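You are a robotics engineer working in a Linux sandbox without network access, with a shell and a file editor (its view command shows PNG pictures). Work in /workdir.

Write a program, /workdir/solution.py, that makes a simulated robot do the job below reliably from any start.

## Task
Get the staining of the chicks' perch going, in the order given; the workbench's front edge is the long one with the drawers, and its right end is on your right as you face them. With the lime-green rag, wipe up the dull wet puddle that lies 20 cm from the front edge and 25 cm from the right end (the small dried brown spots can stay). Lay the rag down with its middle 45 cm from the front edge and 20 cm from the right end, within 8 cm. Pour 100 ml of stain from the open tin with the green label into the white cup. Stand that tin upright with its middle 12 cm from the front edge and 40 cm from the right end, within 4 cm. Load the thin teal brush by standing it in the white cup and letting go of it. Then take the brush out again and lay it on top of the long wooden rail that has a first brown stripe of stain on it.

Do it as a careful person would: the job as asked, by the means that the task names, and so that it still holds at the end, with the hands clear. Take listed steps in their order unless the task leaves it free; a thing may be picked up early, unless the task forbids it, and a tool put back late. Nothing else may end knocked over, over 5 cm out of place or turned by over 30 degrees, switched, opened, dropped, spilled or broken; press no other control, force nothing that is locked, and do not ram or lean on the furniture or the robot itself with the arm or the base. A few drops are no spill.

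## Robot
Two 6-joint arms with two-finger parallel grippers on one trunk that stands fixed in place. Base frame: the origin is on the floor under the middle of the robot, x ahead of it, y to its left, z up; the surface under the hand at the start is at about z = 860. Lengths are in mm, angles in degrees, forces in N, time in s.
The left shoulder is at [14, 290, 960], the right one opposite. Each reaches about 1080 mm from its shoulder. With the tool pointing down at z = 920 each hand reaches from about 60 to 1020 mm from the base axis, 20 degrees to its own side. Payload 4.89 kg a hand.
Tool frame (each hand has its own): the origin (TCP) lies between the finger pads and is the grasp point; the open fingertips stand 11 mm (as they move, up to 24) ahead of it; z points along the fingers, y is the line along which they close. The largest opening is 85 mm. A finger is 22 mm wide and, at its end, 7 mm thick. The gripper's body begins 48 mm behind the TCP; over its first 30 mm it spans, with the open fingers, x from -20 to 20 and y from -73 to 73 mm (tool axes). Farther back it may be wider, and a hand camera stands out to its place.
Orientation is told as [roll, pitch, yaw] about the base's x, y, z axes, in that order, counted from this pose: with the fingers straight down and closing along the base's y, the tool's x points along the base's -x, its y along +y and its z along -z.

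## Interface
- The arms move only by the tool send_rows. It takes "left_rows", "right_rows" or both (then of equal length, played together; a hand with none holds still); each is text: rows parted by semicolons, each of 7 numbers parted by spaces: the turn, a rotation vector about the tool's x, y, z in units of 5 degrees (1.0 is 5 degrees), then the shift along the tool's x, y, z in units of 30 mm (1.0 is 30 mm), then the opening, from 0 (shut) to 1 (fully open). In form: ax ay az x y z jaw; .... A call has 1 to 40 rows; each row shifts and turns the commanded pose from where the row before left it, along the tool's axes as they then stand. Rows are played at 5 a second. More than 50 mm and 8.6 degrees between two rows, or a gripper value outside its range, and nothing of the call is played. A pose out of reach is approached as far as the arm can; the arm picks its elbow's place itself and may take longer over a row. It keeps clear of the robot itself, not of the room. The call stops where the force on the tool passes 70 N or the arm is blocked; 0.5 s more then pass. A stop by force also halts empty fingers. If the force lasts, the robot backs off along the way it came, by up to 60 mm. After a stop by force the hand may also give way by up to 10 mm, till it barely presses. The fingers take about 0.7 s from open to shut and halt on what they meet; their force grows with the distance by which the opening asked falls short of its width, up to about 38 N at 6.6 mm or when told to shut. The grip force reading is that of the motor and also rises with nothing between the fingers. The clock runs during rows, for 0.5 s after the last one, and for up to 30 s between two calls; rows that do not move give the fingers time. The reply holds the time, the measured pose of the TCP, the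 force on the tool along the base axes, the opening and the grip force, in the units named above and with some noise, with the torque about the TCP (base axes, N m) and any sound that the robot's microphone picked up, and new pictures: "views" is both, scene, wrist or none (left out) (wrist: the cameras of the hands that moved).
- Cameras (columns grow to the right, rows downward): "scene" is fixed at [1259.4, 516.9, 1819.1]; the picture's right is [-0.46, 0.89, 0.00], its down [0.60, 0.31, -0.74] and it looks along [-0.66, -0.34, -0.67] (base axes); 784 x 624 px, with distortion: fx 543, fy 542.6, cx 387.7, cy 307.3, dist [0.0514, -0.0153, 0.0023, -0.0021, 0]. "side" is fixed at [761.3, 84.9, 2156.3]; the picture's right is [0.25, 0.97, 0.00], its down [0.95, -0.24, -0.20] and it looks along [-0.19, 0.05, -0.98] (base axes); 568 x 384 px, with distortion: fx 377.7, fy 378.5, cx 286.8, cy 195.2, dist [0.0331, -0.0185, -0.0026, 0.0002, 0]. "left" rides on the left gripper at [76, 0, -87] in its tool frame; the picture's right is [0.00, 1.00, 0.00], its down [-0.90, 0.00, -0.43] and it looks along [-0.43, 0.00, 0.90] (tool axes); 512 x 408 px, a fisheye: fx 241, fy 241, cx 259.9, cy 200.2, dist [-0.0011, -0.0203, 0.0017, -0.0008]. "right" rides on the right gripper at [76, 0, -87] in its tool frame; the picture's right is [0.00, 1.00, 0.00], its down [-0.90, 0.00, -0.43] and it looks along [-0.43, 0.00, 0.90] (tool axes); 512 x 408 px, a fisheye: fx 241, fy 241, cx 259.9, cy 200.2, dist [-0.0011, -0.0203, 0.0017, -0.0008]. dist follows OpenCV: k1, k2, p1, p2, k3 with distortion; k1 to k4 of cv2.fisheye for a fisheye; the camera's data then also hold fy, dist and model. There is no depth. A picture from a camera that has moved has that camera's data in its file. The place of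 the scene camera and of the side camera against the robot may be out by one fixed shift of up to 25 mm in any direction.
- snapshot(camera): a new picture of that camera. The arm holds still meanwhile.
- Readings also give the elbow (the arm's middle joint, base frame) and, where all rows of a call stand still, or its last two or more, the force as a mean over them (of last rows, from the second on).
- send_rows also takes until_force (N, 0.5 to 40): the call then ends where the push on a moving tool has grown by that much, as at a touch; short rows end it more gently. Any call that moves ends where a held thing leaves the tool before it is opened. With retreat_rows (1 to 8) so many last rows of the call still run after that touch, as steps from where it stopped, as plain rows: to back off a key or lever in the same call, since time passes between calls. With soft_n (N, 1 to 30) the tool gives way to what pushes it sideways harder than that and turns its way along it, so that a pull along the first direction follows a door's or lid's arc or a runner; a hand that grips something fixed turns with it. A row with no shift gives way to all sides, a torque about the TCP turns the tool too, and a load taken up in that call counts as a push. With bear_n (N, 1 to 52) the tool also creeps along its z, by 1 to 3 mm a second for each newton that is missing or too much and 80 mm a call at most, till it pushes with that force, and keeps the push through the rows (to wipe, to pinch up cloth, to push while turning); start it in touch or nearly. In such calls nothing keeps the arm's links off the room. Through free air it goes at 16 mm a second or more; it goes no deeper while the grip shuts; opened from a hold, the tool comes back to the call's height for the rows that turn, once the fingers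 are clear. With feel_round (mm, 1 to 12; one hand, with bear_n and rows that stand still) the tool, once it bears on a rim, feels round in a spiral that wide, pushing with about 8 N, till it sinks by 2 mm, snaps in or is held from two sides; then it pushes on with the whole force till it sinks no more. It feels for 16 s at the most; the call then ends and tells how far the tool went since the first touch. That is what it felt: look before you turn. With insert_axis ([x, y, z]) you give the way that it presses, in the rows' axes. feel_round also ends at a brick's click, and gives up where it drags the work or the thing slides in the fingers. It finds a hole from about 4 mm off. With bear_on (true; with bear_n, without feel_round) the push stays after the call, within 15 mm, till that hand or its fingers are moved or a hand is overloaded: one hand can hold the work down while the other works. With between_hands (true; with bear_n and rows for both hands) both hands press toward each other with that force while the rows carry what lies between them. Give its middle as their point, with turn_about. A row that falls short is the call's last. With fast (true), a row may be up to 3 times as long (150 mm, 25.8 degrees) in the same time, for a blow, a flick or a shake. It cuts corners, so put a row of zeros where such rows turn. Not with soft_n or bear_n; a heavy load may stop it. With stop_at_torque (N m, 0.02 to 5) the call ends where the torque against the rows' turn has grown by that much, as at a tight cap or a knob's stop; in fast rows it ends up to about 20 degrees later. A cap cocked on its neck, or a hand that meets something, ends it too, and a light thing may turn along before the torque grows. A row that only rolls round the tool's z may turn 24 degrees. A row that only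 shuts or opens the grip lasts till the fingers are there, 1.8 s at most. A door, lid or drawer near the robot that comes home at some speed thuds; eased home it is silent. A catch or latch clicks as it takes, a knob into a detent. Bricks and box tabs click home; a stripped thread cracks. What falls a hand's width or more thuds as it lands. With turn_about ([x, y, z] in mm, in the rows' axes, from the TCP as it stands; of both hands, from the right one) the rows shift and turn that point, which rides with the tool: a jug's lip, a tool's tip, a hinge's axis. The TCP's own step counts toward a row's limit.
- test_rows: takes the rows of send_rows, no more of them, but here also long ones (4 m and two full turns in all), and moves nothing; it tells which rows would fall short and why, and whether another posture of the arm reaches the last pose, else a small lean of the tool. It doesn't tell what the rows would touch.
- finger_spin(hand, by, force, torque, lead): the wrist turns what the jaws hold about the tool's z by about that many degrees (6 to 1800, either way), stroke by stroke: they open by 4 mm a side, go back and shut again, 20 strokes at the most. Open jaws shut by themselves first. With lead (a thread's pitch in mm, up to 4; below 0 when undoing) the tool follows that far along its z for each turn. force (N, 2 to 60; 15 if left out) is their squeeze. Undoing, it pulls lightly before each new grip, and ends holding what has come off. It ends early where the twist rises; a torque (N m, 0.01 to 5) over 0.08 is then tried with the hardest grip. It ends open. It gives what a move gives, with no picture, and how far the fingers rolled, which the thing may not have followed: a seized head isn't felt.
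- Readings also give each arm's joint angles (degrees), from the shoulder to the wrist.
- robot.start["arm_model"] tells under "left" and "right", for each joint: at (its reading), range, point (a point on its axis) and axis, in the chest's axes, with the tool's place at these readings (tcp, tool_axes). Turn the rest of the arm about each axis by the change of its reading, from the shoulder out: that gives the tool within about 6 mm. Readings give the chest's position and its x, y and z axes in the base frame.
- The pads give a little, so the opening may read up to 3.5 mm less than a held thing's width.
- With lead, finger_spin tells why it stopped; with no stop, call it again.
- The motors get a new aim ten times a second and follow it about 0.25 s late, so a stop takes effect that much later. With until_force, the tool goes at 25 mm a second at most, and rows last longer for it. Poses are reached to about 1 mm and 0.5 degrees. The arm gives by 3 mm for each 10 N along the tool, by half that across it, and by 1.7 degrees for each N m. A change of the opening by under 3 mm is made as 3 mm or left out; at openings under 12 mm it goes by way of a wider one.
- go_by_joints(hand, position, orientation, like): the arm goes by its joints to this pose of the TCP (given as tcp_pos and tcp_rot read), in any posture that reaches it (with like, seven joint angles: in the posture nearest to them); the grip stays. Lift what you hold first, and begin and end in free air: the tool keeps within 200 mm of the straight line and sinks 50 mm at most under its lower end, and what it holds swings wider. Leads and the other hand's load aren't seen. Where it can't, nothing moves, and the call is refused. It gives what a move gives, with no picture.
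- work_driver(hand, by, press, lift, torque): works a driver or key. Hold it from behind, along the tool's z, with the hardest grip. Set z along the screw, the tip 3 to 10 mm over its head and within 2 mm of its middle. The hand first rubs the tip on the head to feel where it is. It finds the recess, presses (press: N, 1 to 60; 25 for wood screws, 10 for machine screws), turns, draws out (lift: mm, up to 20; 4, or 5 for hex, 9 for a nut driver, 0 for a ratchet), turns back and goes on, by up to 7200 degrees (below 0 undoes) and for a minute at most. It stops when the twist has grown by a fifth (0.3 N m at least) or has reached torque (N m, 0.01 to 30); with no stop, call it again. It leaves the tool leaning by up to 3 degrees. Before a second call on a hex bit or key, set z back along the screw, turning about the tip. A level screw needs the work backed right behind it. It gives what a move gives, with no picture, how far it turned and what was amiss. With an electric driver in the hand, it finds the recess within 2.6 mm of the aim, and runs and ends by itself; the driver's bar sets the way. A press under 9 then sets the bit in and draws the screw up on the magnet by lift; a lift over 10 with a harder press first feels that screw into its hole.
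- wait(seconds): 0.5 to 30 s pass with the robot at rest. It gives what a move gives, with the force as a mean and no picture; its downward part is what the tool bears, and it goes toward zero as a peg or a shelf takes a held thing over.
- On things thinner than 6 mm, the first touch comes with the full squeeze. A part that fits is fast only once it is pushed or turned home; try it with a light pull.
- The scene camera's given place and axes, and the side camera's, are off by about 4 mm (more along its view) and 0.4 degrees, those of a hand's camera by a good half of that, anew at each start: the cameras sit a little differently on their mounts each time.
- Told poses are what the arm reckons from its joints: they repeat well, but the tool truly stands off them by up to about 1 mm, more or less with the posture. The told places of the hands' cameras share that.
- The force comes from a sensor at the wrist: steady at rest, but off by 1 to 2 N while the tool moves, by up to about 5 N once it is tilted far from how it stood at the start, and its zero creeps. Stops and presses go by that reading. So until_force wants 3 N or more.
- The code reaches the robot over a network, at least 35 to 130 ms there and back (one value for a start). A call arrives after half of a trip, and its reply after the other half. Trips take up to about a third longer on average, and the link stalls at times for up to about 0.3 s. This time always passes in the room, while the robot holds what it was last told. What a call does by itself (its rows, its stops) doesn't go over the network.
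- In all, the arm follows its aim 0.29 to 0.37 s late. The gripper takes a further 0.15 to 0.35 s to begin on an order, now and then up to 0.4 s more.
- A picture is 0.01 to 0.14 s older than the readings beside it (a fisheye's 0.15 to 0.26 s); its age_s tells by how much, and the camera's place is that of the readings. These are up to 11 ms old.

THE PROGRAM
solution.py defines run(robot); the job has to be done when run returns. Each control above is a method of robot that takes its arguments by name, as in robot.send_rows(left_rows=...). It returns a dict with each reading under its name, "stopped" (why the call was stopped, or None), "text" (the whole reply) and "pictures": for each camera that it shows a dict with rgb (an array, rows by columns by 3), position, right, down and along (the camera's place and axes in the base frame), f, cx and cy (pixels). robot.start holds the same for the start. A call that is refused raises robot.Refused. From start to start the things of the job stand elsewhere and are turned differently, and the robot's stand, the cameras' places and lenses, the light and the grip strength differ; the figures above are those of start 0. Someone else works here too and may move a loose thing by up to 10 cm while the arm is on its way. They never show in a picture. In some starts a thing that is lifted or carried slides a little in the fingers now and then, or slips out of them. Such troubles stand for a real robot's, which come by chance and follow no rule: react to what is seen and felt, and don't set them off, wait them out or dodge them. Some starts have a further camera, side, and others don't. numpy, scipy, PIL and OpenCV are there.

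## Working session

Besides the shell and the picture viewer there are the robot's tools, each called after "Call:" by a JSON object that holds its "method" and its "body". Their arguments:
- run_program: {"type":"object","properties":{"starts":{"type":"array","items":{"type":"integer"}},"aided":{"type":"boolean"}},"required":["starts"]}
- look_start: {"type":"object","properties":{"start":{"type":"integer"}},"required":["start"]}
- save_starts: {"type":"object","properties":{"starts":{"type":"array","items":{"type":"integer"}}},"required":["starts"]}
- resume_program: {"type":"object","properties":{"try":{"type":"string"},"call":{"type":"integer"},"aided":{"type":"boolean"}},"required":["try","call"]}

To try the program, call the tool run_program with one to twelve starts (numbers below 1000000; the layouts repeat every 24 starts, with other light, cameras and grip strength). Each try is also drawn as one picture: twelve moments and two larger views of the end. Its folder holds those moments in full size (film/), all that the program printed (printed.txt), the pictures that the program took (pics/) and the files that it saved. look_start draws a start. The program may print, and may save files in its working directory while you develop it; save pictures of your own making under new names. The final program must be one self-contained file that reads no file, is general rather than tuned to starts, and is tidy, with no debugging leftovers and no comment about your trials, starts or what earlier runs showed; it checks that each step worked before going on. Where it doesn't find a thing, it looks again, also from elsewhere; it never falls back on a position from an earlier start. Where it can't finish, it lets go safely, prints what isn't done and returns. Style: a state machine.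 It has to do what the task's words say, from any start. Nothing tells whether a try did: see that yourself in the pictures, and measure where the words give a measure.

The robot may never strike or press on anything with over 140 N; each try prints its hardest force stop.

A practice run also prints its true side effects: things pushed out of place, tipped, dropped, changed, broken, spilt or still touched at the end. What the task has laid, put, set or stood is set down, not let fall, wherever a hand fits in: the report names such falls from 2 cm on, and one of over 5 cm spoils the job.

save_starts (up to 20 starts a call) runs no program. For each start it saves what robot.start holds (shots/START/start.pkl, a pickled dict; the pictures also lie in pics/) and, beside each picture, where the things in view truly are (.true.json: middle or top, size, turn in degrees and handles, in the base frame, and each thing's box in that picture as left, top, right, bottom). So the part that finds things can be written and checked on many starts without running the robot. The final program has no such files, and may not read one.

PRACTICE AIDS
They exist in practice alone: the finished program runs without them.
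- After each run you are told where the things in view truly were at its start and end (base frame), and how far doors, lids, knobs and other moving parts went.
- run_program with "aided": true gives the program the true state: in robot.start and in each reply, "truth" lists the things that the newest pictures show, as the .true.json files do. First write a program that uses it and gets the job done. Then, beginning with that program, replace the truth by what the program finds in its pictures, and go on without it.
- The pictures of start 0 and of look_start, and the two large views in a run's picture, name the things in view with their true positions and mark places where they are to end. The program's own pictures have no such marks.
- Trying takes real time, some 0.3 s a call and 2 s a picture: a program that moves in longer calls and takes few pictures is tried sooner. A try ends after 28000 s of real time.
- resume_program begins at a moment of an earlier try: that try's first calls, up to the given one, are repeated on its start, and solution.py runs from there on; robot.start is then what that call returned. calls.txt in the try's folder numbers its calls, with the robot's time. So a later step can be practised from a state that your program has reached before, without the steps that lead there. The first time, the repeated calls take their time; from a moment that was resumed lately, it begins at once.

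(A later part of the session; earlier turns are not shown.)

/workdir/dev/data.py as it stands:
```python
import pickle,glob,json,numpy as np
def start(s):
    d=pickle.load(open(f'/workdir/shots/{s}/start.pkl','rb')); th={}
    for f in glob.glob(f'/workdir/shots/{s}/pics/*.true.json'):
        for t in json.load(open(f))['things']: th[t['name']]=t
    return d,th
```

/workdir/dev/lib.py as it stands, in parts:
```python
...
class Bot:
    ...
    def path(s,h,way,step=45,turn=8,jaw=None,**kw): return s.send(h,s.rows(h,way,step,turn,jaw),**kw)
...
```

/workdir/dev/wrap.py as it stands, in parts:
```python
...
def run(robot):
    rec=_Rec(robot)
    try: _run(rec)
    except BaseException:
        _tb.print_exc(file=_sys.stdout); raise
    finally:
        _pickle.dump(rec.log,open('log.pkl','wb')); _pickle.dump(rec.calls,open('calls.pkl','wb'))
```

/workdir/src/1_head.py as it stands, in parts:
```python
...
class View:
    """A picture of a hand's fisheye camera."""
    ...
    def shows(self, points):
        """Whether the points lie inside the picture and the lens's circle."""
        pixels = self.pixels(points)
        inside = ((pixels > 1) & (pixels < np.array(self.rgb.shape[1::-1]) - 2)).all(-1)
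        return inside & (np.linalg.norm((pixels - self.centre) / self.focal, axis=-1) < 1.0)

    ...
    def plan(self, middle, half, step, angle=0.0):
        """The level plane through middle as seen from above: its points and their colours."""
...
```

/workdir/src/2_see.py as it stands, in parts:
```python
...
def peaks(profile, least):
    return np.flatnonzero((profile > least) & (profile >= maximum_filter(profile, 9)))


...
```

Call:
{"method": "run_program", "body": {"starts": [0,1,2,3,4,5,6,7,8,9,10,11], "aided": true}}

```text
start 0: the program crashed; ended at 2 s after 2 calls; force stops 0; side effects: none; picture: runs/006_start0/film.png
truly, at the start (base frame, mm): microfibre rag middle [822.0, -362.0, 863.0], its own corners [[688.0, -243.0, 863.0], [701.0, -486.0, 863.0], [947.0, -476.0, 863.0], [935.0, -232.0, 863.0]], 100% lying open; workbench top [595.0, 270.0, 860.0], turned -90.0 degrees; open stain tin middle [482.0, -95.0, 918.0], turned 155.0 degrees; stain cup middle [381.0, 47.0, 896.0], turned -104.0 degrees; teal brush middle [374.0, 336.0, 865.0], turned -164.0 degrees; long perch rail middle [540.0, 400.0, 879.0], turned -90.0 degrees; red brush middle [650.0, 130.0, 865.0], turned -86.0 degrees; wide paint brush middle [715.0, 120.0, 868.0], turned -87.0 degrees
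truly, at the end (base frame, mm): microfibre rag middle [822.0, -362.0, 863.0], its own corners [[688.0, -243.0, 863.0], [701.0, -486.0, 863.0], [947.0, -476.0, 863.0], [935.0, -232.0, 863.0]], 100% lying open; workbench top [595.0, 270.0, 860.0], turned -90.0 degrees; open stain tin middle [482.0, -95.0, 918.0], turned 155.0 degrees; stain cup middle [381.0, 47.0, 896.0], turned -104.0 degrees; teal brush middle [374.0, 336.0, 865.0], turned -164.0 degrees; long perch rail middle [540.0, 400.0, 879.0], turned -90.0 degrees
Traceback (most recent call last):
  File "solution.py", line 481, in run
    try: _run(rec)
         ~~~~^^^^^
  File "solution.py", line 436, in run
    look(L,'survey L',np.array([376,260,1213.])); look(R,'survey R',np.array([376,-420,1213.]))
    ~~~~^^^^^^^^^^^^^^^^^^^^^^^^^^^^^^^^^^^^^^^^
  File "solution.py", line 435, in look
    a.look()
    ~~~~~~^^
  File "solution.py", line 341, in look
    return View(self.note(self.robot.snapshot(camera=self.side))["pictures"][self.side])
                ~~~~~~~~~^^^^^^^^^^^^^^^^^^^^^^^^^^^^^^^^^^^^^^^
  File "solution.py", line 335, in note
    self.position = np.array(reply[f"{self.side}_tcp_pos"], float)
                             ~~~~~^^^^^^^^^^^^^^^^^^^^^^^^
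KeyError: 'left_tcp_pos'
Traceback (most recent call last):
  File "solution.py", line 481, in run
    try: _run(rec)
         ~~~~^^^^^
  File "solution.py", line 436, in run
    look(L,'survey L',np.array([376,260,1213.])); look(R,'survey R',np.array([376,-420,1213.]))
    ~~~~^^^^^^^^^^^^^^^^^^^^^^^^^^^^^^^^^^^^^^^^
  File "solution.py", line 435, in look
    a.look()
    ~~~~~~^^
  File "solution.py", line 341, in look
    return View(self.note(self.robot.snapshot(camera=self.side))["pictures"][self.side])
                ~~~~~~~~~^^^^^^^^^^^^^^^^^^^^^^^^^^^^^^^^^^^^^^^
  File "solution.py", line 335, in note
    self.position = np.array(reply[f"{self.side}_tcp_pos"], float)
                             ~~~~~^^^^^^^^^^^^^^^^^^^^^^^^
KeyError: 'left_tcp_pos'

start 1: the program crashed; ended at 2 s after 2 calls; force stops 0; side effects: none; picture: runs/006_start1/film.png
truly, at the start (base frame, mm): microfibre rag middle [872.0, -412.0, 863.0], its own corners [[738.0, -293.0, 863.0], [751.0, -537.0, 863.0], [997.0, -526.0, 863.0], [985.0, -283.0, 863.0]], 100% lying open; workbench top [645.0, 220.0, 860.0], turned -90.0 degrees; open stain tin middle [580.0, -140.0, 918.0], turned -90.0 degrees; stain cup middle [415.0, 6.0, 896.0], turned 167.0 degrees; teal brush middle [392.0, 235.0, 865.0], turned -36.0 degrees; long perch rail middle [590.0, 350.0, 879.0], turned -90.0 degrees
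truly, at the end (base frame, mm): microfibre rag middle [872.0, -412.0, 863.0], its own corners [[738.0, -293.0, 863.0], [751.0, -537.0, 863.0], [997.0, -526.0, 863.0], [985.0, -283.0, 863.0]], 100% lying open; workbench top [645.0, 220.0, 860.0], turned -90.0 degrees; open stain tin middle [580.0, -140.0, 918.0], turned -90.0 degrees; stain cup middle [415.0, 6.0, 896.0], turned 167.0 degrees; teal brush middle [392.0, 235.0, 865.0], turned -36.0 degrees; long perch rail middle [590.0, 350.0, 879.0], turned -90.0 degrees
Traceback (most recent call last):
  File "solution.py", line 481, in run
    try: _run(rec)
         ~~~~^^^^^
  File "solution.py", line 436, in run
    look(L,'survey L',np.array([376,260,1213.])); look(R,'survey R',np.array([376,-420,1213.]))
    ~~~~^^^^^^^^^^^^^^^^^^^^^^^^^^^^^^^^^^^^^^^^
  File "solution.py", line 435, in look
    a.look()
    ~~~~~~^^
  File "solution.py", line 341, in look
    return View(self.note(self.robot.snapshot(camera=self.side))["pictures"][self.side])
                ~~~~~~~~~^^^^^^^^^^^^^^^^^^^^^^^^^^^^^^^^^^^^^^^
  File "solution.py", line 335, in note
    self.position = np.array(reply[f"{self.side}_tcp_pos"], float)
                             ~~~~~^^^^^^^^^^^^^^^^^^^^^^^^
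KeyError: 'left_tcp_pos'
Traceback (most recent call last):
  File "solution.py", line 481, in run
    try: _run(rec)
         ~~~~^^^^^
  File "solution.py", line 436, in run
    look(L,'survey L',np.array([376,260,1213.])); look(R,'survey R',np.array([376,-420,1213.]))
    ~~~~^^^^^^^^^^^^^^^^^^^^^^^^^^^^^^^^^^^^^^^^
  File "solution.py", line 435, in look
    a.look()
    ~~~~~~^^
  File "solution.py", line 341, in look
    return View(self.note(self.robot.snapshot(camera=self.side))["pictures"][self.side])
                ~~~~~~~~~^^^^^^^^^^^^^^^^^^^^^^^^^^^^^^^^^^^^^^^
  File "solution.py", line 335, in note
    self.position = np.array(reply[f"{self.side}_tcp_pos"], float)
                             ~~~~~^^^^^^^^^^^^^^^^^^^^^^^^
KeyError: 'left_tcp_pos'

start 2: the program crashed; ended at 3 s after 2 calls; force stops 0; side effects: none; picture: runs/006_start2/film.png
truly, at the start (base frame, mm): microfibre rag middle [922.0, -362.0, 863.0], its own corners [[788.0, -243.0, 863.0], [801.0, -486.0, 863.0], [1047.0, -476.0, 863.0], [1035.0, -232.0, 863.0]], 100% lying open; workbench top [695.0, 270.0, 860.0], turned -90.0 degrees; open stain tin middle [630.0, -90.0, 918.0], turned -90.0 degrees; stain cup middle [502.0, 9.0, 896.0], turned 129.0 degrees; teal brush middle [469.0, 317.0, 865.0], turned -106.0 degrees; long perch rail middle [640.0, 400.0, 879.0], turned -90.0 degrees; red brush middle [750.0, 130.0, 865.0], turned -86.0 degrees; wide paint brush middle [815.0, 120.0, 868.0], turned -87.0 degrees; sanding block middle [785.0, 370.0, 875.0], turned -96.0 degrees
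truly, at the end (base frame, mm): microfibre rag middle [922.0, -362.0, 863.0], its own corners [[788.0, -243.0, 863.0], [801.0, -486.0, 863.0], [1047.0, -476.0, 863.0], [1035.0, -232.0, 863.0]], 100% lying open; workbench top [695.0, 270.0, 860.0], turned -90.0 degrees; open stain tin middle [630.0, -90.0, 918.0], turned -90.0 degrees; stain cup middle [502.0, 9.0, 896.0], turned 129.0 degrees; teal brush middle [469.0, 317.0, 865.0], turned -106.0 degrees; long perch rail middle [640.0, 400.0, 879.0], turned -90.0 degrees
Traceback (most recent call last):
  File "solution.py", line 481, in run
    try: _run(rec)
         ~~~~^^^^^
  File "solution.py", line 436, in run
    look(L,'survey L',np.array([376,260,1213.])); look(R,'survey R',np.array([376,-420,1213.]))
    ~~~~^^^^^^^^^^^^^^^^^^^^^^^^^^^^^^^^^^^^^^^^
  File "solution.py", line 435, in look
    a.look()
    ~~~~~~^^
  File "solution.py", line 341, in look
    return View(self.note(self.robot.snapshot(camera=self.side))["pictures"][self.side])
                ~~~~~~~~~^^^^^^^^^^^^^^^^^^^^^^^^^^^^^^^^^^^^^^^
  File "solution.py", line 335, in note
    self.position = np.array(reply[f"{self.side}_tcp_pos"], float)
                             ~~~~~^^^^^^^^^^^^^^^^^^^^^^^^
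KeyError: 'left_tcp_pos'
Traceback (most recent call last):
  File "solution.py", line 481, in run
    try: _run(rec)
         ~~~~^^^^^
  File "solution.py", line 436, in run
    look(L,'survey L',np.array([376,260,1213.])); look(R,'survey R',np.array([376,-420,1213.]))
    ~~~~^^^^^^^^^^^^^^^^^^^^^^^^^^^^^^^^^^^^^^^^
  File "solution.py", line 435, in look
    a.look()
    ~~~~~~^^
  File "solution.py", line 341, in look
    return View(self.note(self.robot.snapshot(camera=self.side))["pictures"][self.side])
                ~~~~~~~~~^^^^^^^^^^^^^^^^^^^^^^^^^^^^^^^^^^^^^^^
  File "solution.py", line 335, in note
    self.position = np.array(reply[f"{self.side}_tcp_pos"], float)
                             ~~~~~^^^^^^^^^^^^^^^^^^^^^^^^
KeyError: 'left_tcp_pos'

start 3: the program crashed; ended at 2 s after 2 calls; force stops 0; side effects: none; picture: runs/006_start3/film.png
truly, at the start (base frame, mm): microfibre rag middle [822.0, -262.0, 863.0], its own corners [[688.0, -143.0, 863.0], [701.0, -387.0, 863.0], [947.0, -376.0, 863.0], [935.0, -133.0, 863.0]], 100% lying open; workbench top [595.0, 370.0, 860.0], turned -90.0 degrees; open stain tin middle [530.0, 10.0, 918.0], turned -90.0 degrees; stain cup middle [393.0, 123.0, 896.0], turned 57.0 degrees; teal brush middle [252.0, 268.0, 865.0], turned -116.0 degrees; long perch rail middle [540.0, 500.0, 879.0], turned -90.0 degrees; red brush middle [650.0, 230.0, 865.0], turned -86.0 degrees; wide paint brush middle [715.0, 220.0, 868.0], turned -87.0 degrees; sanding block middle [685.0, 470.0, 875.0], turned -96.0 degrees
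truly, at the end (base frame, mm): microfibre rag middle [822.0, -262.0, 863.0], its own corners [[688.0, -143.0, 863.0], [701.0, -387.0, 863.0], [947.0, -376.0, 863.0], [935.0, -133.0, 863.0]], 100% lying open; workbench top [595.0, 370.0, 860.0], turned -90.0 degrees; open stain tin middle [530.0, 10.0, 918.0], turned -90.0 degrees; stain cup middle [393.0, 123.0, 896.0], turned 57.0 degrees; teal brush middle [252.0, 268.0, 865.0], turned -116.0 degrees; long perch rail middle [540.0, 500.0, 879.0], turned -90.0 degrees; red brush middle [650.0, 230.0, 865.0], turned -86.0 degrees
Traceback (most recent call last):
  File "solution.py", line 481, in run
    try: _run(rec)
         ~~~~^^^^^
  File "solution.py", line 436, in run
    look(L,'survey L',np.array([376,260,1213.])); look(R,'survey R',np.array([376,-420,1213.]))
    ~~~~^^^^^^^^^^^^^^^^^^^^^^^^^^^^^^^^^^^^^^^^
  File "solution.py", line 435, in look
    a.look()
    ~~~~~~^^
  File "solution.py", line 341, in look
    return View(self.note(self.robot.snapshot(camera=self.side))["pictures"][self.side])
                ~~~~~~~~~^^^^^^^^^^^^^^^^^^^^^^^^^^^^^^^^^^^^^^^
  File "solution.py", line 335, in note
    self.position = np.array(reply[f"{self.side}_tcp_pos"], float)
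                             ~~~~~^^^^^^^^^^^^^^^^^^^^^^^^
KeyError: 'left_tcp_pos'
Traceback (most recent call last):
  File "solution.py", line 481, in run
    try: _run(rec)
         ~~~~^^^^^
  File "solution.py", line 436, in run
    look(L,'survey L',np.array([376,260,1213.])); look(R,'survey R',np.array([376,-420,1213.]))
    ~~~~^^^^^^^^^^^^^^^^^^^^^^^^^^^^^^^^^^^^^^^^
  File "solution.py", line 435, in look
    a.look()
    ~~~~~~^^
  File "solution.py", line 341, in look
    return View(self.note(self.robot.snapshot(camera=self.side))["pictures"][self.side])
                ~~~~~~~~~^^^^^^^^^^^^^^^^^^^^^^^^^^^^^^^^^^^^^^^
  File "solution.py", line 335, in note
    self.position = np.array(reply[f"{self.side}_tcp_pos"], float)
                             ~~~~~^^^^^^^^^^^^^^^^^^^^^^^^
KeyError: 'left_tcp_pos'

start 4: the program crashed; ended at 2 s after 2 calls; force stops 0; side effects: none; picture: runs/006_start4/film.png
truly, at the start (base frame, mm): microfibre rag middle [822.0, -362.0, 863.0], its own corners [[688.0, -243.0, 863.0], [701.0, -486.0, 863.0], [947.0, -476.0, 863.0], [935.0, -232.0, 863.0]], 100% lying open; workbench top [595.0, 270.0, 860.0], turned -90.0 degrees; open stain tin middle [450.0, -93.0, 918.0], turned 167.0 degrees; stain cup middle [390.0, 50.0, 896.0], turned -90.0 degrees; teal brush middle [350.0, 198.0, 865.0], turned 44.0 degrees; long perch rail middle [540.0, 400.0, 879.0], turned -90.0 degrees; red brush middle [650.0, 130.0, 865.0], turned -86.0 degrees; wide paint brush middle [715.0, 120.0, 868.0], turned -87.0 degrees; sanding block middle [685.0, 370.0, 875.0], turned -96.0 degrees
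truly, at the end (base frame, mm): microfibre rag middle [822.0, -362.0, 863.0], its own corners [[688.0, -243.0, 863.0], [701.0, -486.0, 863.0], [947.0, -476.0, 863.0], [935.0, -232.0, 863.0]], 100% lying open; workbench top [595.0, 270.0, 860.0], turned -90.0 degrees; open stain tin middle [450.0, -93.0, 918.0], turned 167.0 degrees; stain cup middle [390.0, 50.0, 896.0], turned -90.0 degrees; teal brush middle [350.0, 198.0, 865.0], turned 44.0 degrees; long perch rail middle [540.0, 400.0, 879.0], turned -90.0 degrees
Traceback (most recent call last):
  File "solution.py", line 481, in run
    try: _run(rec)
         ~~~~^^^^^
  File "solution.py", line 436, in run
    look(L,'survey L',np.array([376,260,1213.])); look(R,'survey R',np.array([376,-420,1213.]))
    ~~~~^^^^^^^^^^^^^^^^^^^^^^^^^^^^^^^^^^^^^^^^
  File "solution.py", line 435, in look
    a.look()
    ~~~~~~^^
  File "solution.py", line 341, in look
    return View(self.note(self.robot.snapshot(camera=self.side))["pictures"][self.side])
                ~~~~~~~~~^^^^^^^^^^^^^^^^^^^^^^^^^^^^^^^^^^^^^^^
  File "solution.py", line 335, in note
    self.position = np.array(reply[f"{self.side}_tcp_pos"], float)
                             ~~~~~^^^^^^^^^^^^^^^^^^^^^^^^
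KeyError: 'left_tcp_pos'
Traceback (most recent call last):
  File "solution.py", line 481, in run
    try: _run(rec)
         ~~~~^^^^^
  File "solution.py", line 436, in run
    look(L,'survey L',np.array([376,260,1213.])); look(R,'survey R',np.array([376,-420,1213.]))
    ~~~~^^^^^^^^^^^^^^^^^^^^^^^^^^^^^^^^^^^^^^^^
  File "solution.py", line 435, in look
    a.look()
    ~~~~~~^^
  File "solution.py", line 341, in look
    return View(self.note(self.robot.snapshot(camera=self.side))["pictures"][self.side])
                ~~~~~~~~~^^^^^^^^^^^^^^^^^^^^^^^^^^^^^^^^^^^^^^^
  File "solution.py", line 335, in note
    self.position = np.array(reply[f"{self.side}_tcp_pos"], float)
                             ~~~~~^^^^^^^^^^^^^^^^^^^^^^^^
KeyError: 'left_tcp_pos'

start 5: the program crashed; ended at 2 s after 2 calls; force stops 0; side effects: none; picture: runs/006_start5/film.png
truly, at the start (base frame, mm): microfibre rag middle [872.0, -312.0, 863.0], its own corners [[738.0, -193.0, 863.0], [751.0, -437.0, 863.0], [997.0, -426.0, 863.0], [985.0, -183.0, 863.0]], 100% lying open; workbench top [645.0, 320.0, 860.0], turned -90.0 degrees; open stain tin middle [563.0, -31.0, 918.0], turned 120.0 degrees; stain cup middle [452.0, 133.0, 896.0], turned -91.0 degrees; teal brush middle [383.0, 318.0, 865.0], turned -42.0 degrees; long perch rail middle [590.0, 450.0, 879.0], turned -90.0 degrees; red brush middle [700.0, 180.0, 865.0], turned -86.0 degrees; wide paint brush middle [765.0, 170.0, 868.0], turned -87.0 degrees; sanding block middle [735.0, 420.0, 875.0], turned -96.0 degrees
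truly, at the end (base frame, mm): microfibre rag middle [872.0, -312.0, 863.0], its own corners [[738.0, -193.0, 863.0], [751.0, -437.0, 863.0], [997.0, -426.0, 863.0], [985.0, -183.0, 863.0]], 100% lying open; workbench top [645.0, 320.0, 860.0], turned -90.0 degrees; open stain tin middle [563.0, -31.0, 918.0], turned 120.0 degrees; stain cup middle [452.0, 133.0, 896.0], turned -91.0 degrees; teal brush middle [383.0, 318.0, 865.0], turned -42.0 degrees; long perch rail middle [590.0, 450.0, 879.0], turned -90.0 degrees
Traceback (most recent call last):
  File "solution.py", line 481, in run
    try: _run(rec)
         ~~~~^^^^^
  File "solution.py", line 436, in run
    look(L,'survey L',np.array([376,260,1213.])); look(R,'survey R',np.array([376,-420,1213.]))
    ~~~~^^^^^^^^^^^^^^^^^^^^^^^^^^^^^^^^^^^^^^^^
  File "solution.py", line 435, in look
    a.look()
    ~~~~~~^^
  File "solution.py", line 341, in look
    return View(self.note(self.robot.snapshot(camera=self.side))["pictures"][self.side])
                ~~~~~~~~~^^^^^^^^^^^^^^^^^^^^^^^^^^^^^^^^^^^^^^^
  File "solution.py", line 335, in note
    self.position = np.array(reply[f"{self.side}_tcp_pos"], float)
                             ~~~~~^^^^^^^^^^^^^^^^^^^^^^^^
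KeyError: 'left_tcp_pos'
Traceback (most recent call last):
  File "solution.py", line 481, in run
    try: _run(rec)
         ~~~~^^^^^
  File "solution.py", line 436, in run
    look(L,'survey L',np.array([376,260,1213.])); look(R,'survey R',np.array([376,-420,1213.]))
    ~~~~^^^^^^^^^^^^^^^^^^^^^^^^^^^^^^^^^^^^^^^^
  File "solution.py", line 435, in look
    a.look()
    ~~~~~~^^
  File "solution.py", line 341, in look
    return View(self.note(self.robot.snapshot(camera=self.side))["pictures"][self.side])
                ~~~~~~~~~^^^^^^^^^^^^^^^^^^^^^^^^^^^^^^^^^^^^^^^
  File "solution.py", line 335, in note
    self.position = np.array(reply[f"{self.side}_tcp_pos"], float)
                             ~~~~~^^^^^^^^^^^^^^^^^^^^^^^^
KeyError: 'left_tcp_pos'

start 6: the program crashed; ended at 2 s after 2 calls; force stops 0; side effects: none; picture: runs/006_start6/film.png
truly, at the start (base frame, mm): microfibre rag middle [822.0, -312.0, 863.0], its own corners [[688.0, -193.0, 863.0], [701.0, -437.0, 863.0], [947.0, -426.0, 863.0], [935.0, -183.0, 863.0]], 100% lying open; workbench top [595.0, 320.0, 860.0], turned -90.0 degrees; open stain tin middle [530.0, -40.0, 918.0], turned -90.0 degrees; stain cup middle [382.0, 63.0, 896.0], turned -149.0 degrees; teal brush middle [286.0, 320.0, 865.0], turned -145.0 degrees; long perch rail middle [540.0, 450.0, 879.0], turned -90.0 degrees; red brush middle [650.0, 180.0, 865.0], turned -86.0 degrees; wide paint brush middle [715.0, 170.0, 868.0], turned -87.0 degrees; sanding block middle [685.0, 420.0, 875.0], turned -96.0 degrees; lid middle [900.0, 90.0, 979.0], turned -90.0 degrees
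truly, at the end (base frame, mm): microfibre rag middle [822.0, -312.0, 863.0], its own corners [[688.0, -193.0, 863.0], [701.0, -437.0, 863.0], [947.0, -426.0, 863.0], [935.0, -183.0, 863.0]], 100% lying open; workbench top [595.0, 320.0, 860.0], turned -90.0 degrees; open stain tin middle [530.0, -40.0, 918.0], turned -90.0 degrees; stain cup middle [382.0, 63.0, 896.0], turned -149.0 degrees; teal brush middle [286.0, 320.0, 865.0], turned -145.0 degrees; long perch rail middle [540.0, 450.0, 879.0], turned -90.0 degrees
Traceback (most recent call last):
  File "solution.py", line 481, in run
    try: _run(rec)
         ~~~~^^^^^
  File "solution.py", line 436, in run
    look(L,'survey L',np.array([376,260,1213.])); look(R,'survey R',np.array([376,-420,1213.]))
    ~~~~^^^^^^^^^^^^^^^^^^^^^^^^^^^^^^^^^^^^^^^^
  File "solution.py", line 435, in look
    a.look()
    ~~~~~~^^
  File "solution.py", line 341, in look
    return View(self.note(self.robot.snapshot(camera=self.side))["pictures"][self.side])
                ~~~~~~~~~^^^^^^^^^^^^^^^^^^^^^^^^^^^^^^^^^^^^^^^
  File "solution.py", line 335, in note
    self.position = np.array(reply[f"{self.side}_tcp_pos"], float)
                             ~~~~~^^^^^^^^^^^^^^^^^^^^^^^^
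KeyError: 'left_tcp_pos'
Traceback (most recent call last):
  File "solution.py", line 481, in run
    try: _run(rec)
         ~~~~^^^^^
  File "solution.py", line 436, in run
    look(L,'survey L',np.array([376,260,1213.])); look(R,'survey R',np.array([376,-420,1213.]))
    ~~~~^^^^^^^^^^^^^^^^^^^^^^^^^^^^^^^^^^^^^^^^
  File "solution.py", line 435, in look
    a.look()
    ~~~~~~^^
  File "solution.py", line 341, in look
    return View(self.note(self.robot.snapshot(camera=self.side))["pictures"][self.side])
                ~~~~~~~~~^^^^^^^^^^^^^^^^^^^^^^^^^^^^^^^^^^^^^^^
  File "solution.py", line 335, in note
    self.position = np.array(reply[f"{self.side}_tcp_pos"], float)
                             ~~~~~^^^^^^^^^^^^^^^^^^^^^^^^
KeyError: 'left_tcp_pos'

start 7: the program crashed; ended at 3 s after 2 calls; force stops 0; side effects: none; picture: runs/006_start7/film.png
truly, at the start (base frame, mm): microfibre rag middle [922.0, -462.0, 863.0], its own corners [[788.0, -343.0, 863.0], [801.0, -586.0, 863.0], [1047.0, -576.0, 863.0], [1035.0, -332.0, 863.0]], 100% lying open; workbench top [695.0, 170.0, 860.0], turned -90.0 degrees; open stain tin middle [630.0, -190.0, 918.0], turned -90.0 degrees; stain cup middle [425.0, -51.0, 896.0], turned 87.0 degrees; teal brush middle [382.0, 56.0, 865.0], turned -159.0 degrees; long perch rail middle [640.0, 300.0, 879.0], turned -90.0 degrees; red brush middle [750.0, 30.0, 865.0], turned -86.0 degrees; wide paint brush middle [815.0, 20.0, 868.0], turned -87.0 degrees; middle bench drawer middle [516.0, 170.0, 730.0], slid to 0.0 (shut 0.0, open 330.0)
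truly, at the end (base frame, mm): microfibre rag middle [922.0, -462.0, 863.0], its own corners [[788.0, -343.0, 863.0], [801.0, -586.0, 863.0], [1047.0, -576.0, 863.0], [1035.0, -332.0, 863.0]], 100% lying open; workbench top [695.0, 170.0, 860.0], turned -90.0 degrees; open stain tin middle [630.0, -190.0, 918.0], turned -90.0 degrees; stain cup middle [425.0, -51.0, 896.0], turned 87.0 degrees; teal brush middle [382.0, 56.0, 865.0], turned -159.0 degrees; long perch rail middle [640.0, 300.0, 879.0], turned -90.0 degrees; stirring stick middle [385.0, 520.0, 862.0], turned -90.0 degrees
truly, parts that move: middle bench drawer slides from 0 (shut) to 330 (open) mm: 0 at the start, 0 to 0 on the way, 0 at the end
Traceback (most recent call last):
  File "solution.py", line 481, in run
    try: _run(rec)
         ~~~~^^^^^
  File "solution.py", line 436, in run
    look(L,'survey L',np.array([376,260,1213.])); look(R,'survey R',np.array([376,-420,1213.]))
    ~~~~^^^^^^^^^^^^^^^^^^^^^^^^^^^^^^^^^^^^^^^^
  File "solution.py", line 435, in look
    a.look()
    ~~~~~~^^
  File "solution.py", line 341, in look
    return View(self.note(self.robot.snapshot(camera=self.side))["pictures"][self.side])
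                ~~~~~~~~~^^^^^^^^^^^^^^^^^^^^^^^^^^^^^^^^^^^^^^^
  File "solution.py", line 335, in note
    self.position = np.array(reply[f"{self.side}_tcp_pos"], float)
                             ~~~~~^^^^^^^^^^^^^^^^^^^^^^^^
KeyError: 'left_tcp_pos'
Traceback (most recent call last):
  File "solution.py", line 481, in run
    try: _run(rec)
         ~~~~^^^^^
  File "solution.py", line 436, in run
    look(L,'survey L',np.array([376,260,1213.])); look(R,'survey R',np.array([376,-420,1213.]))
    ~~~~^^^^^^^^^^^^^^^^^^^^^^^^^^^^^^^^^^^^^^^^
  File "solution.py", line 435, in look
    a.look()
    ~~~~~~^^
  File "solution.py", line 341, in look
    return View(self.note(self.robot.snapshot(camera=self.side))["pictures"][self.side])
                ~~~~~~~~~^^^^^^^^^^^^^^^^^^^^^^^^^^^^^^^^^^^^^^^
  File "solution.py", line 335, in note
    self.position = np.array(reply[f"{self.side}_tcp_pos"], float)
                             ~~~~~^^^^^^^^^^^^^^^^^^^^^^^^
KeyError: 'left_tcp_pos'

start 8: the program crashed; ended at 2 s after 2 calls; force stops 0; side effects: none; picture: runs/006_start8/film.png
truly, at the start (base frame, mm): microfibre rag middle [972.0, -262.0, 863.0], its own corners [[838.0, -143.0, 863.0], [851.0, -387.0, 863.0], [1097.0, -376.0, 863.0], [1085.0, -133.0, 863.0]], 100% lying open; workbench top [745.0, 370.0, 860.0], turned -90.0 degrees; open stain tin middle [615.0, 16.0, 918.0], turned 25.0 degrees; stain cup middle [553.0, 189.0, 896.0], turned 48.0 degrees; teal brush middle [533.0, 402.0, 865.0], turned -152.0 degrees; long perch rail middle [690.0, 500.0, 879.0], turned -90.0 degrees
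truly, at the end (base frame, mm): microfibre rag middle [972.0, -262.0, 863.0], its own corners [[838.0, -143.0, 863.0], [851.0, -387.0, 863.0], [1097.0, -376.0, 863.0], [1085.0, -133.0, 863.0]], 100% lying open; workbench top [745.0, 370.0, 860.0], turned -90.0 degrees; open stain tin middle [615.0, 16.0, 918.0], turned 25.0 degrees; stain cup middle [553.0, 189.0, 896.0], turned 48.0 degrees; teal brush middle [533.0, 402.0, 865.0], turned -152.0 degrees; long perch rail middle [690.0, 500.0, 879.0], turned -90.0 degrees
Traceback (most recent call last):
  File "solution.py", line 481, in run
    try: _run(rec)
         ~~~~^^^^^
  File "solution.py", line 436, in run
    look(L,'survey L',np.array([376,260,1213.])); look(R,'survey R',np.array([376,-420,1213.]))
    ~~~~^^^^^^^^^^^^^^^^^^^^^^^^^^^^^^^^^^^^^^^^
  File "solution.py", line 435, in look
    a.look()
    ~~~~~~^^
  File "solution.py", line 341, in look
    return View(self.note(self.robot.snapshot(camera=self.side))["pictures"][self.side])
                ~~~~~~~~~^^^^^^^^^^^^^^^^^^^^^^^^^^^^^^^^^^^^^^^
  File "solution.py", line 335, in note
    self.position = np.array(reply[f"{self.side}_tcp_pos"], float)
                             ~~~~~^^^^^^^^^^^^^^^^^^^^^^^^
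KeyError: 'left_tcp_pos'
Traceback (most recent call last):
  File "solution.py", line 481, in run
    try: _run(rec)
         ~~~~^^^^^
  File "solution.py", line 436, in run
    look(L,'survey L',np.array([376,260,1213.])); look(R,'survey R',np.array([376,-420,1213.]))
    ~~~~^^^^^^^^^^^^^^^^^^^^^^^^^^^^^^^^^^^^^^^^
  File "solution.py", line 435, in look
    a.look()
    ~~~~~~^^
  File "solution.py", line 341, in look
    return View(self.note(self.robot.snapshot(camera=self.side))["pictures"][self.side])
                ~~~~~~~~~^^^^^^^^^^^^^^^^^^^^^^^^^^^^^^^^^^^^^^^
  File "solution.py", line 335, in note
    self.position = np.array(reply[f"{self.side}_tcp_pos"], float)
                             ~~~~~^^^^^^^^^^^^^^^^^^^^^^^^
KeyError: 'left_tcp_pos'

start 9: the program crashed; ended at 2 s after 2 calls; force stops 0; side effects: none; picture: runs/006_start9/film.png
truly, at the start (base frame, mm): microfibre rag middle [822.0, -412.0, 863.0], its own corners [[688.0, -293.0, 863.0], [701.0, -537.0, 863.0], [947.0, -526.0, 863.0], [935.0, -283.0, 863.0]], 100% lying open; workbench top [595.0, 220.0, 860.0], turned -90.0 degrees; open stain tin middle [529.0, -154.0, 918.0], turned 174.0 degrees; stain cup middle [377.0, -3.0, 896.0], turned -99.0 degrees; teal brush middle [351.0, 283.0, 865.0], turned 59.0 degrees; long perch rail middle [540.0, 350.0, 879.0], turned -90.0 degrees; red brush middle [650.0, 80.0, 865.0], turned -86.0 degrees; wide paint brush middle [715.0, 70.0, 868.0], turned -87.0 degrees; sanding block middle [685.0, 320.0, 875.0], turned -96.0 degrees
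truly, at the end (base frame, mm): microfibre rag middle [822.0, -412.0, 863.0], its own corners [[688.0, -293.0, 863.0], [701.0, -537.0, 863.0], [947.0, -526.0, 863.0], [935.0, -283.0, 863.0]], 100% lying open; workbench top [595.0, 220.0, 860.0], turned -90.0 degrees; open stain tin middle [529.0, -154.0, 918.0], turned 174.0 degrees; stain cup middle [377.0, -3.0, 896.0], turned -99.0 degrees; teal brush middle [351.0, 283.0, 865.0], turned 59.0 degrees; long perch rail middle [540.0, 350.0, 879.0], turned -90.0 degrees
Traceback (most recent call last):
  File "solution.py", line 481, in run
    try: _run(rec)
         ~~~~^^^^^
  File "solution.py", line 436, in run
    look(L,'survey L',np.array([376,260,1213.])); look(R,'survey R',np.array([376,-420,1213.]))
    ~~~~^^^^^^^^^^^^^^^^^^^^^^^^^^^^^^^^^^^^^^^^
  File "solution.py", line 435, in look
    a.look()
    ~~~~~~^^
  File "solution.py", line 341, in look
    return View(self.note(self.robot.snapshot(camera=self.side))["pictures"][self.side])
                ~~~~~~~~~^^^^^^^^^^^^^^^^^^^^^^^^^^^^^^^^^^^^^^^
  File "solution.py", line 335, in note
    self.position = np.array(reply[f"{self.side}_tcp_pos"], float)
                             ~~~~~^^^^^^^^^^^^^^^^^^^^^^^^
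KeyError: 'left_tcp_pos'
Traceback (most recent call last):
  File "solution.py", line 481, in run
    try: _run(rec)
         ~~~~^^^^^
  File "solution.py", line 436, in run
    look(L,'survey L',np.array([376,260,1213.])); look(R,'survey R',np.array([376,-420,1213.]))
    ~~~~^^^^^^^^^^^^^^^^^^^^^^^^^^^^^^^^^^^^^^^^
  File "solution.py", line 435, in look
    a.look()
    ~~~~~~^^
  File "solution.py", line 341, in look
    return View(self.note(self.robot.snapshot(camera=self.side))["pictures"][self.side])
                ~~~~~~~~~^^^^^^^^^^^^^^^^^^^^^^^^^^^^^^^^^^^^^^^
  File "solution.py", line 335, in note
    self.position = np.array(reply[f"{self.side}_tcp_pos"], float)
                             ~~~~~^^^^^^^^^^^^^^^^^^^^^^^^
KeyError: 'left_tcp_pos'

start 10: the program crashed; ended at 3 s after 2 calls; force stops 0; side effects: none; picture: runs/006_start10/film.png
truly, at the start (base frame, mm): microfibre rag middle [972.0, -312.0, 863.0], its own corners [[838.0, -193.0, 863.0], [851.0, -437.0, 863.0], [1097.0, -426.0, 863.0], [1085.0, -183.0, 863.0]], 100% lying open; workbench top [745.0, 320.0, 860.0], turned -90.0 degrees; open stain tin middle [657.0, -5.0, 918.0], turned -166.0 degrees; stain cup middle [515.0, 94.0, 896.0], turned 52.0 degrees; teal brush middle [451.0, 273.0, 865.0], turned -178.0 degrees; long perch rail middle [690.0, 450.0, 879.0], turned -90.0 degrees; red brush middle [800.0, 180.0, 865.0], turned -86.0 degrees; wide paint brush middle [865.0, 170.0, 868.0], turned -87.0 degrees
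truly, at the end (base frame, mm): microfibre rag middle [972.0, -312.0, 863.0], its own corners [[838.0, -193.0, 863.0], [851.0, -437.0, 863.0], [1097.0, -426.0, 863.0], [1085.0, -183.0, 863.0]], 100% lying open; workbench top [745.0, 320.0, 860.0], turned -90.0 degrees; open stain tin middle [657.0, -5.0, 918.0], turned -166.0 degrees; stain cup middle [515.0, 94.0, 896.0], turned 52.0 degrees; teal brush middle [451.0, 273.0, 865.0], turned -178.0 degrees; long perch rail middle [690.0, 450.0, 879.0], turned -90.0 degrees
Traceback (most recent call last):
  File "solution.py", line 481, in run
    try: _run(rec)
         ~~~~^^^^^
  File "solution.py", line 436, in run
    look(L,'survey L',np.array([376,260,1213.])); look(R,'survey R',np.array([376,-420,1213.]))
    ~~~~^^^^^^^^^^^^^^^^^^^^^^^^^^^^^^^^^^^^^^^^
  File "solution.py", line 435, in look
    a.look()
    ~~~~~~^^
  File "solution.py", line 341, in look
    return View(self.note(self.robot.snapshot(camera=self.side))["pictures"][self.side])
                ~~~~~~~~~^^^^^^^^^^^^^^^^^^^^^^^^^^^^^^^^^^^^^^^
  File "solution.py", line 335, in note
    self.position = np.array(reply[f"{self.side}_tcp_pos"], float)
                             ~~~~~^^^^^^^^^^^^^^^^^^^^^^^^
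KeyError: 'left_tcp_pos'
Traceback (most recent call last):
  File "solution.py", line 481, in run
    try: _run(rec)
         ~~~~^^^^^
  File "solution.py", line 436, in run
    look(L,'survey L',np.array([376,260,1213.])); look(R,'survey R',np.array([376,-420,1213.]))
    ~~~~^^^^^^^^^^^^^^^^^^^^^^^^^^^^^^^^^^^^^^^^
  File "solution.py", line 435, in look
    a.look()
    ~~~~~~^^
  File "solution.py", line 341, in look
    return View(self.note(self.robot.snapshot(camera=self.side))["pictures"][self.side])
                ~~~~~~~~~^^^^^^^^^^^^^^^^^^^^^^^^^^^^^^^^^^^^^^^
  File "solution.py", line 335, in note
    self.position = np.array(reply[f"{self.side}_tcp_pos"], float)
                             ~~~~~^^^^^^^^^^^^^^^^^^^^^^^^
KeyError: 'left_tcp_pos'

start 11: the program crashed; ended at 2 s after 2 calls; force stops 0; side effects: none; picture: runs/006_start11/film.png
truly, at the start (base frame, mm): microfibre rag middle [872.0, -362.0, 863.0], its own corners [[738.0, -243.0, 863.0], [751.0, -487.0, 863.0], [997.0, -476.0, 863.0], [985.0, -233.0, 863.0]], 100% lying open; workbench top [645.0, 270.0, 860.0], turned -90.0 degrees; open stain tin middle [500.0, -108.0, 918.0], turned -61.0 degrees; stain cup middle [419.0, 79.0, 896.0], turned 0.0 degrees; teal brush middle [389.0, 342.0, 865.0], turned -120.0 degrees; long perch rail middle [590.0, 400.0, 879.0], turned -90.0 degrees
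truly, at the end (base frame, mm): microfibre rag middle [872.0, -362.0, 863.0], its own corners [[738.0, -243.0, 863.0], [751.0, -487.0, 863.0], [997.0, -476.0, 863.0], [985.0, -233.0, 863.0]], 100% lying open; workbench top [645.0, 270.0, 860.0], turned -90.0 degrees; open stain tin middle [500.0, -108.0, 918.0], turned -61.0 degrees; stain cup middle [419.0, 79.0, 896.0], turned 0.0 degrees; teal brush middle [389.0, 342.0, 865.0], turned -120.0 degrees; long perch rail middle [590.0, 400.0, 879.0], turned -90.0 degrees
Traceback (most recent call last):
  File "solution.py", line 481, in run
    try: _run(rec)
         ~~~~^^^^^
  File "solution.py", line 436, in run
    look(L,'survey L',np.array([376,260,1213.])); look(R,'survey R',np.array([376,-420,1213.]))
    ~~~~^^^^^^^^^^^^^^^^^^^^^^^^^^^^^^^^^^^^^^^^
  File "solution.py", line 435, in look
    a.look()
    ~~~~~~^^
  File "solution.py", line 341, in look
    return View(self.note(self.robot.snapshot(camera=self.side))["pictures"][self.side])
                ~~~~~~~~~^^^^^^^^^^^^^^^^^^^^^^^^^^^^^^^^^^^^^^^
  File "solution.py", line 335, in note
    self.position = np.array(reply[f"{self.side}_tcp_pos"], float)
                             ~~~~~^^^^^^^^^^^^^^^^^^^^^^^^
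KeyError: 'left_tcp_pos'
Traceback (most recent call last):
  File "solution.py", line 481, in run
    try: _run(rec)
         ~~~~^^^^^
  File "solution.py", line 436, in run
    look(L,'survey L',np.array([376,260,1213.])); look(R,'survey R',np.array([376,-420,1213.]))
    ~~~~^^^^^^^^^^^^^^^^^^^^^^^^^^^^^^^^^^^^^^^^
  File "solution.py", line 435, in look
    a.look()
    ~~~~~~^^
  File "solution.py", line 341, in look
    return View(self.note(self.robot.snapshot(camera=self.side))["pictures"][self.side])
                ~~~~~~~~~^^^^^^^^^^^^^^^^^^^^^^^^^^^^^^^^^^^^^^^
  File "solution.py", line 335, in note
    self.position = np.array(reply[f"{self.side}_tcp_pos"], float)
                             ~~~~~^^^^^^^^^^^^^^^^^^^^^^^^
KeyError: 'left_tcp_pos'
```

```bash
cd /workdir && sed -i 's/return View(self.note(self.robot.snapshot(camera=self.side))\["pictures"\]\[self.side\])/return View(self.robot.snapshot(camera=self.side)["pictures"][self.side])/' src/3_arm.py && python - <<'E'
s=open('dev/wrap.py').read()
s=s.replace("""    except BaseException:
        _tb.print_exc(file=_sys.stdout); raise
""","""    except Exception as e:
        open('tb.txt','w').write(_tb.format_exc()); print('CRASH',repr(e)[:150],_tb.extract_tb(e.__traceback__)[-1].lineno)
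""")
open('dev/wrap.py','w').write(s)
E
cat src/1_head.py src/2_see.py src/3_arm.py dev/e4.py dev/wrap.py > solution.py; python -c "import solution"; rm -rf runs/006_*
```

```text
(no output)
```

Call:
{"method": "run_program", "body": {"starts": [3], "aided": true}}

```text
start 3: the program ran to its end; ended at 44 s after 25 calls; force stops 0; side effects: none; picture: runs/007_start3/film.png
truly, at the start (base frame, mm): microfibre rag middle [822.0, -262.0, 863.0], its own corners [[688.0, -143.0, 863.0], [701.0, -387.0, 863.0], [947.0, -376.0, 863.0], [935.0, -133.0, 863.0]], 100% lying open; workbench top [595.0, 370.0, 860.0], turned -90.0 degrees; open stain tin middle [530.0, 10.0, 918.0], turned -90.0 degrees; stain cup middle [393.0, 123.0, 896.0], turned 57.0 degrees; teal brush middle [252.0, 268.0, 865.0], turned -116.0 degrees; long perch rail middle [540.0, 500.0, 879.0], turned -90.0 degrees; red brush middle [650.0, 230.0, 865.0], turned -86.0 degrees; wide paint brush middle [715.0, 220.0, 868.0], turned -87.0 degrees; sanding block middle [685.0, 470.0, 875.0], turned -96.0 degrees
truly, at the end (base frame, mm): microfibre rag middle [822.0, -262.0, 863.0], its own corners [[688.0, -143.0, 863.0], [701.0, -387.0, 863.0], [947.0, -376.0, 863.0], [935.0, -133.0, 863.0]], 100% lying open; workbench top [595.0, 370.0, 860.0], turned -90.0 degrees; open stain tin middle [530.0, 10.0, 918.0], turned -90.0 degrees; stain cup middle [393.0, 123.0, 896.0], turned 57.0 degrees; teal brush middle [252.0, 268.0, 865.0], turned -116.0 degrees; long perch rail middle [540.0, 500.0, 879.0], turned -90.0 degrees; sanding block middle [685.0, 470.0, 875.0], turned -96.0 degrees; marking pencil middle [650.0, 681.0, 864.0], turned -94.0 degrees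; wing nut middle [780.0, 520.0, 870.0], turned -90.0 degrees; drill chuck middle [791.0, 719.0, 1025.0], turned to 0.0 degrees (shut 0.0, open 360.0); wing nut middle [800.0, 460.0, 870.0], turned -50.0 degrees; stirring stick middle [285.0, 720.0, 862.0], turned -90.0 degrees; cordless drill middle [780.0, 804.0, 956.0], turned -82.0 degrees; middle bench drawer middle [416.0, 370.0, 730.0], slid to 0.0 (shut 0.0, open 330.0); red brush middle [650.0, 230.0, 865.0], turned -86.0 degrees; tape measure middle [910.0, 570.0, 893.0], turned -75.0 degrees
truly, parts that move: right bench drawer slides from 0 (shut) to 330 (open) mm: 0 at the start, 0 to 0 on the way, 0 at the end; middle bench drawer slides from 0 (shut) to 330 (open) mm: 0 at the start, 0 to 0 on the way, 0 at the end; drill chuck turns from 0 (shut) to 360 (open) degrees: 0 at the start, 0 to 0 on the way, 0 at the end
twist 59.616101288308556
[-5.4, -43.3, 0.0, 138.8, 95.6, 90.0, 58.5]
every row is in reach
```

```bash
cd /workdir && python dev/show.py 007_start3:0,1,2,3,4,5,6,7
```

```text
(no output)
```

View /workdir/v/m1.png

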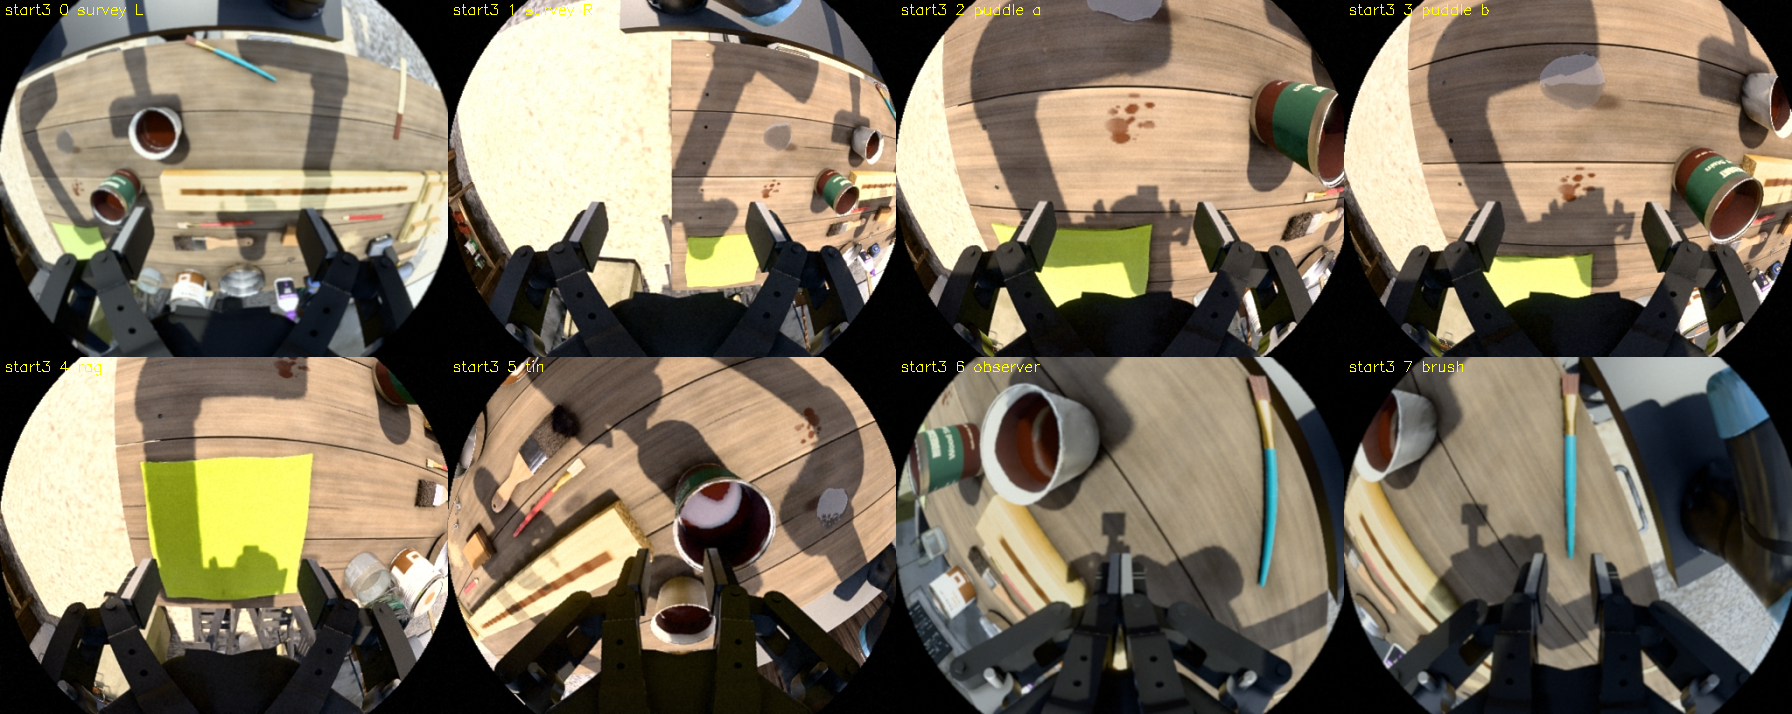

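```bash
cd /workdir && cat > dev/b1.py <<'E'
import sys,time,pickle; sys.path.insert(0,'dev')
from data import *; from show import *
exec(open('src/1_head.py').read()+open('src/2_see.py').read())
def line_strength(view, middle, half, angle):
    """How well a straight change of colour runs along the second axis, for each place on the first."""
    points, rgb = view.plan(middle, half, 2.0, angle)
    shade = np.log(cv2.medianBlur(rgb.astype(np.uint8), 11) + 15.0)
    change = gaussian_filter1d(shade, 2.0, axis=0, order=1) * 5.0
    contrast = np.abs(change.mean(-1)) + 2 * np.abs(change[..., 0] - change[..., 2])
    seen = cv2.erode(view.shows(points).astype(np.uint8), np.ones((17, 1), np.uint8))
    return points[:, points.shape[1] // 2], np.percentile(contrast * seen, 30, axis=1)
it=[]
for s in range(40):
    d,th=start(s); R=View(d['pictures']['right']); w=th['workbench']['top']; c=np.array([w[0]-385,w[1]-800,860.])
    pl,st=line_strength(R,c+[100,200,0],(300,190),0.)
    vis=R.shows(c+np.array([[-20,20,0],[-20,380,0]])).all()
    print(s,vis,[(int(pl[k,0]-c[0]),round(float(st[k]),2)) for k in peaks(st,0.06)])
E
python dev/b1.py
```

```text
0 False [(152, 0.12), (310, 0.11)]
1 True [(0, 0.47), (148, 0.1), (308, 0.09)]
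2 True [(4, 0.65), (152, 0.12), (314, 0.09), (392, 0.07)]
3 True [(-32, 0.64), (0, 0.62), (148, 0.11), (308, 0.12), (388, 0.07)]
4 True [(-4, 1.24), (154, 0.11), (312, 0.1), (392, 0.06)]
5 False [(152, 0.12), (308, 0.1), (392, 0.07)]
6 False [(152, 0.14), (310, 0.11)]
7 True [(-108, 1.45), (-2, 0.56), (146, 0.1), (306, 0.09), (386, 0.06)]
8 True [(0, 0.56), (150, 0.1), (312, 0.12), (392, 0.07)]
9 False [(152, 0.11), (310, 0.09), (392, 0.06)]
10 True [(-180, 1.16), (-164, 1.2), (-2, 0.56), (148, 0.11), (308, 0.12), (392, 0.07)]
11 False [(152, 0.11), (312, 0.12)]
12 False [(152, 0.13), (314, 0.1)]
13 False [(8, 0.48), (156, 0.15), (312, 0.12)]
14 True [(-180, 0.67), (-166, 0.96), (0, 0.45), (150, 0.1), (310, 0.14)]
15 False [(154, 0.12), (312, 0.11), (394, 0.06)]
16 True [(-78, 0.77), (-4, 0.64), (146, 0.11), (304, 0.09), (384, 0.07)]
17 True [(-30, 0.67), (-16, 0.75), (2, 0.46), (150, 0.12), (308, 0.13)]
18 True [(-2, 1.0), (148, 0.12), (310, 0.12)]
19 False [(150, 0.14), (310, 0.11), (392, 0.06)]
20 True [(-10, 1.22), (150, 0.12), (308, 0.12), (392, 0.06)]
21 True [(-116, 0.84), (-102, 0.96), (8, 0.59), (154, 0.1), (310, 0.12)]
22 True [(-28, 1.03), (-14, 1.13), (2, 0.26), (150, 0.12), (308, 0.11), (390, 0.06)]
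23 True [(-4, 0.52), (148, 0.11), (308, 0.11), (392, 0.09)]
24 True [(148, 0.08), (308, 0.11)]
25 True [(-40, 0.08), (0, 0.52), (150, 0.1), (308, 0.1)]
26 True [(-128, 0.82), (-112, 0.88), (0, 0.51), (148, 0.11), (310, 0.11), (386, 0.07)]
27 False [(148, 0.18), (310, 0.11)]
28 False [(154, 0.13), (270, 0.06), (316, 0.11), (392, 0.06)]
29 True [(-72, 1.4), (-56, 1.45), (2, 0.61), (150, 0.11), (308, 0.11), (392, 0.07)]
30 False [(154, 0.15), (310, 0.1)]
31 True [(-106, 0.95), (-2, 0.5), (148, 0.09), (304, 0.12)]
32 True [(0, 0.53), (18, 0.07), (150, 0.11), (308, 0.12), (388, 0.09)]
33 False [(148, 0.12), (306, 0.1)]
34 True [(0, 0.56), (152, 0.1), (312, 0.11)]
35 False [(148, 0.1), (308, 0.11)]
36 False [(150, 0.12), (308, 0.11)]
37 True [(-32, 0.62), (-18, 0.79), (2, 0.49), (150, 0.11), (308, 0.13), (390, 0.07)]
38 True [(2, 0.57), (152, 0.1), (312, 0.11), (390, 0.07)]
39 False [(150, 0.11), (308, 0.1), (388, 0.06)]
```

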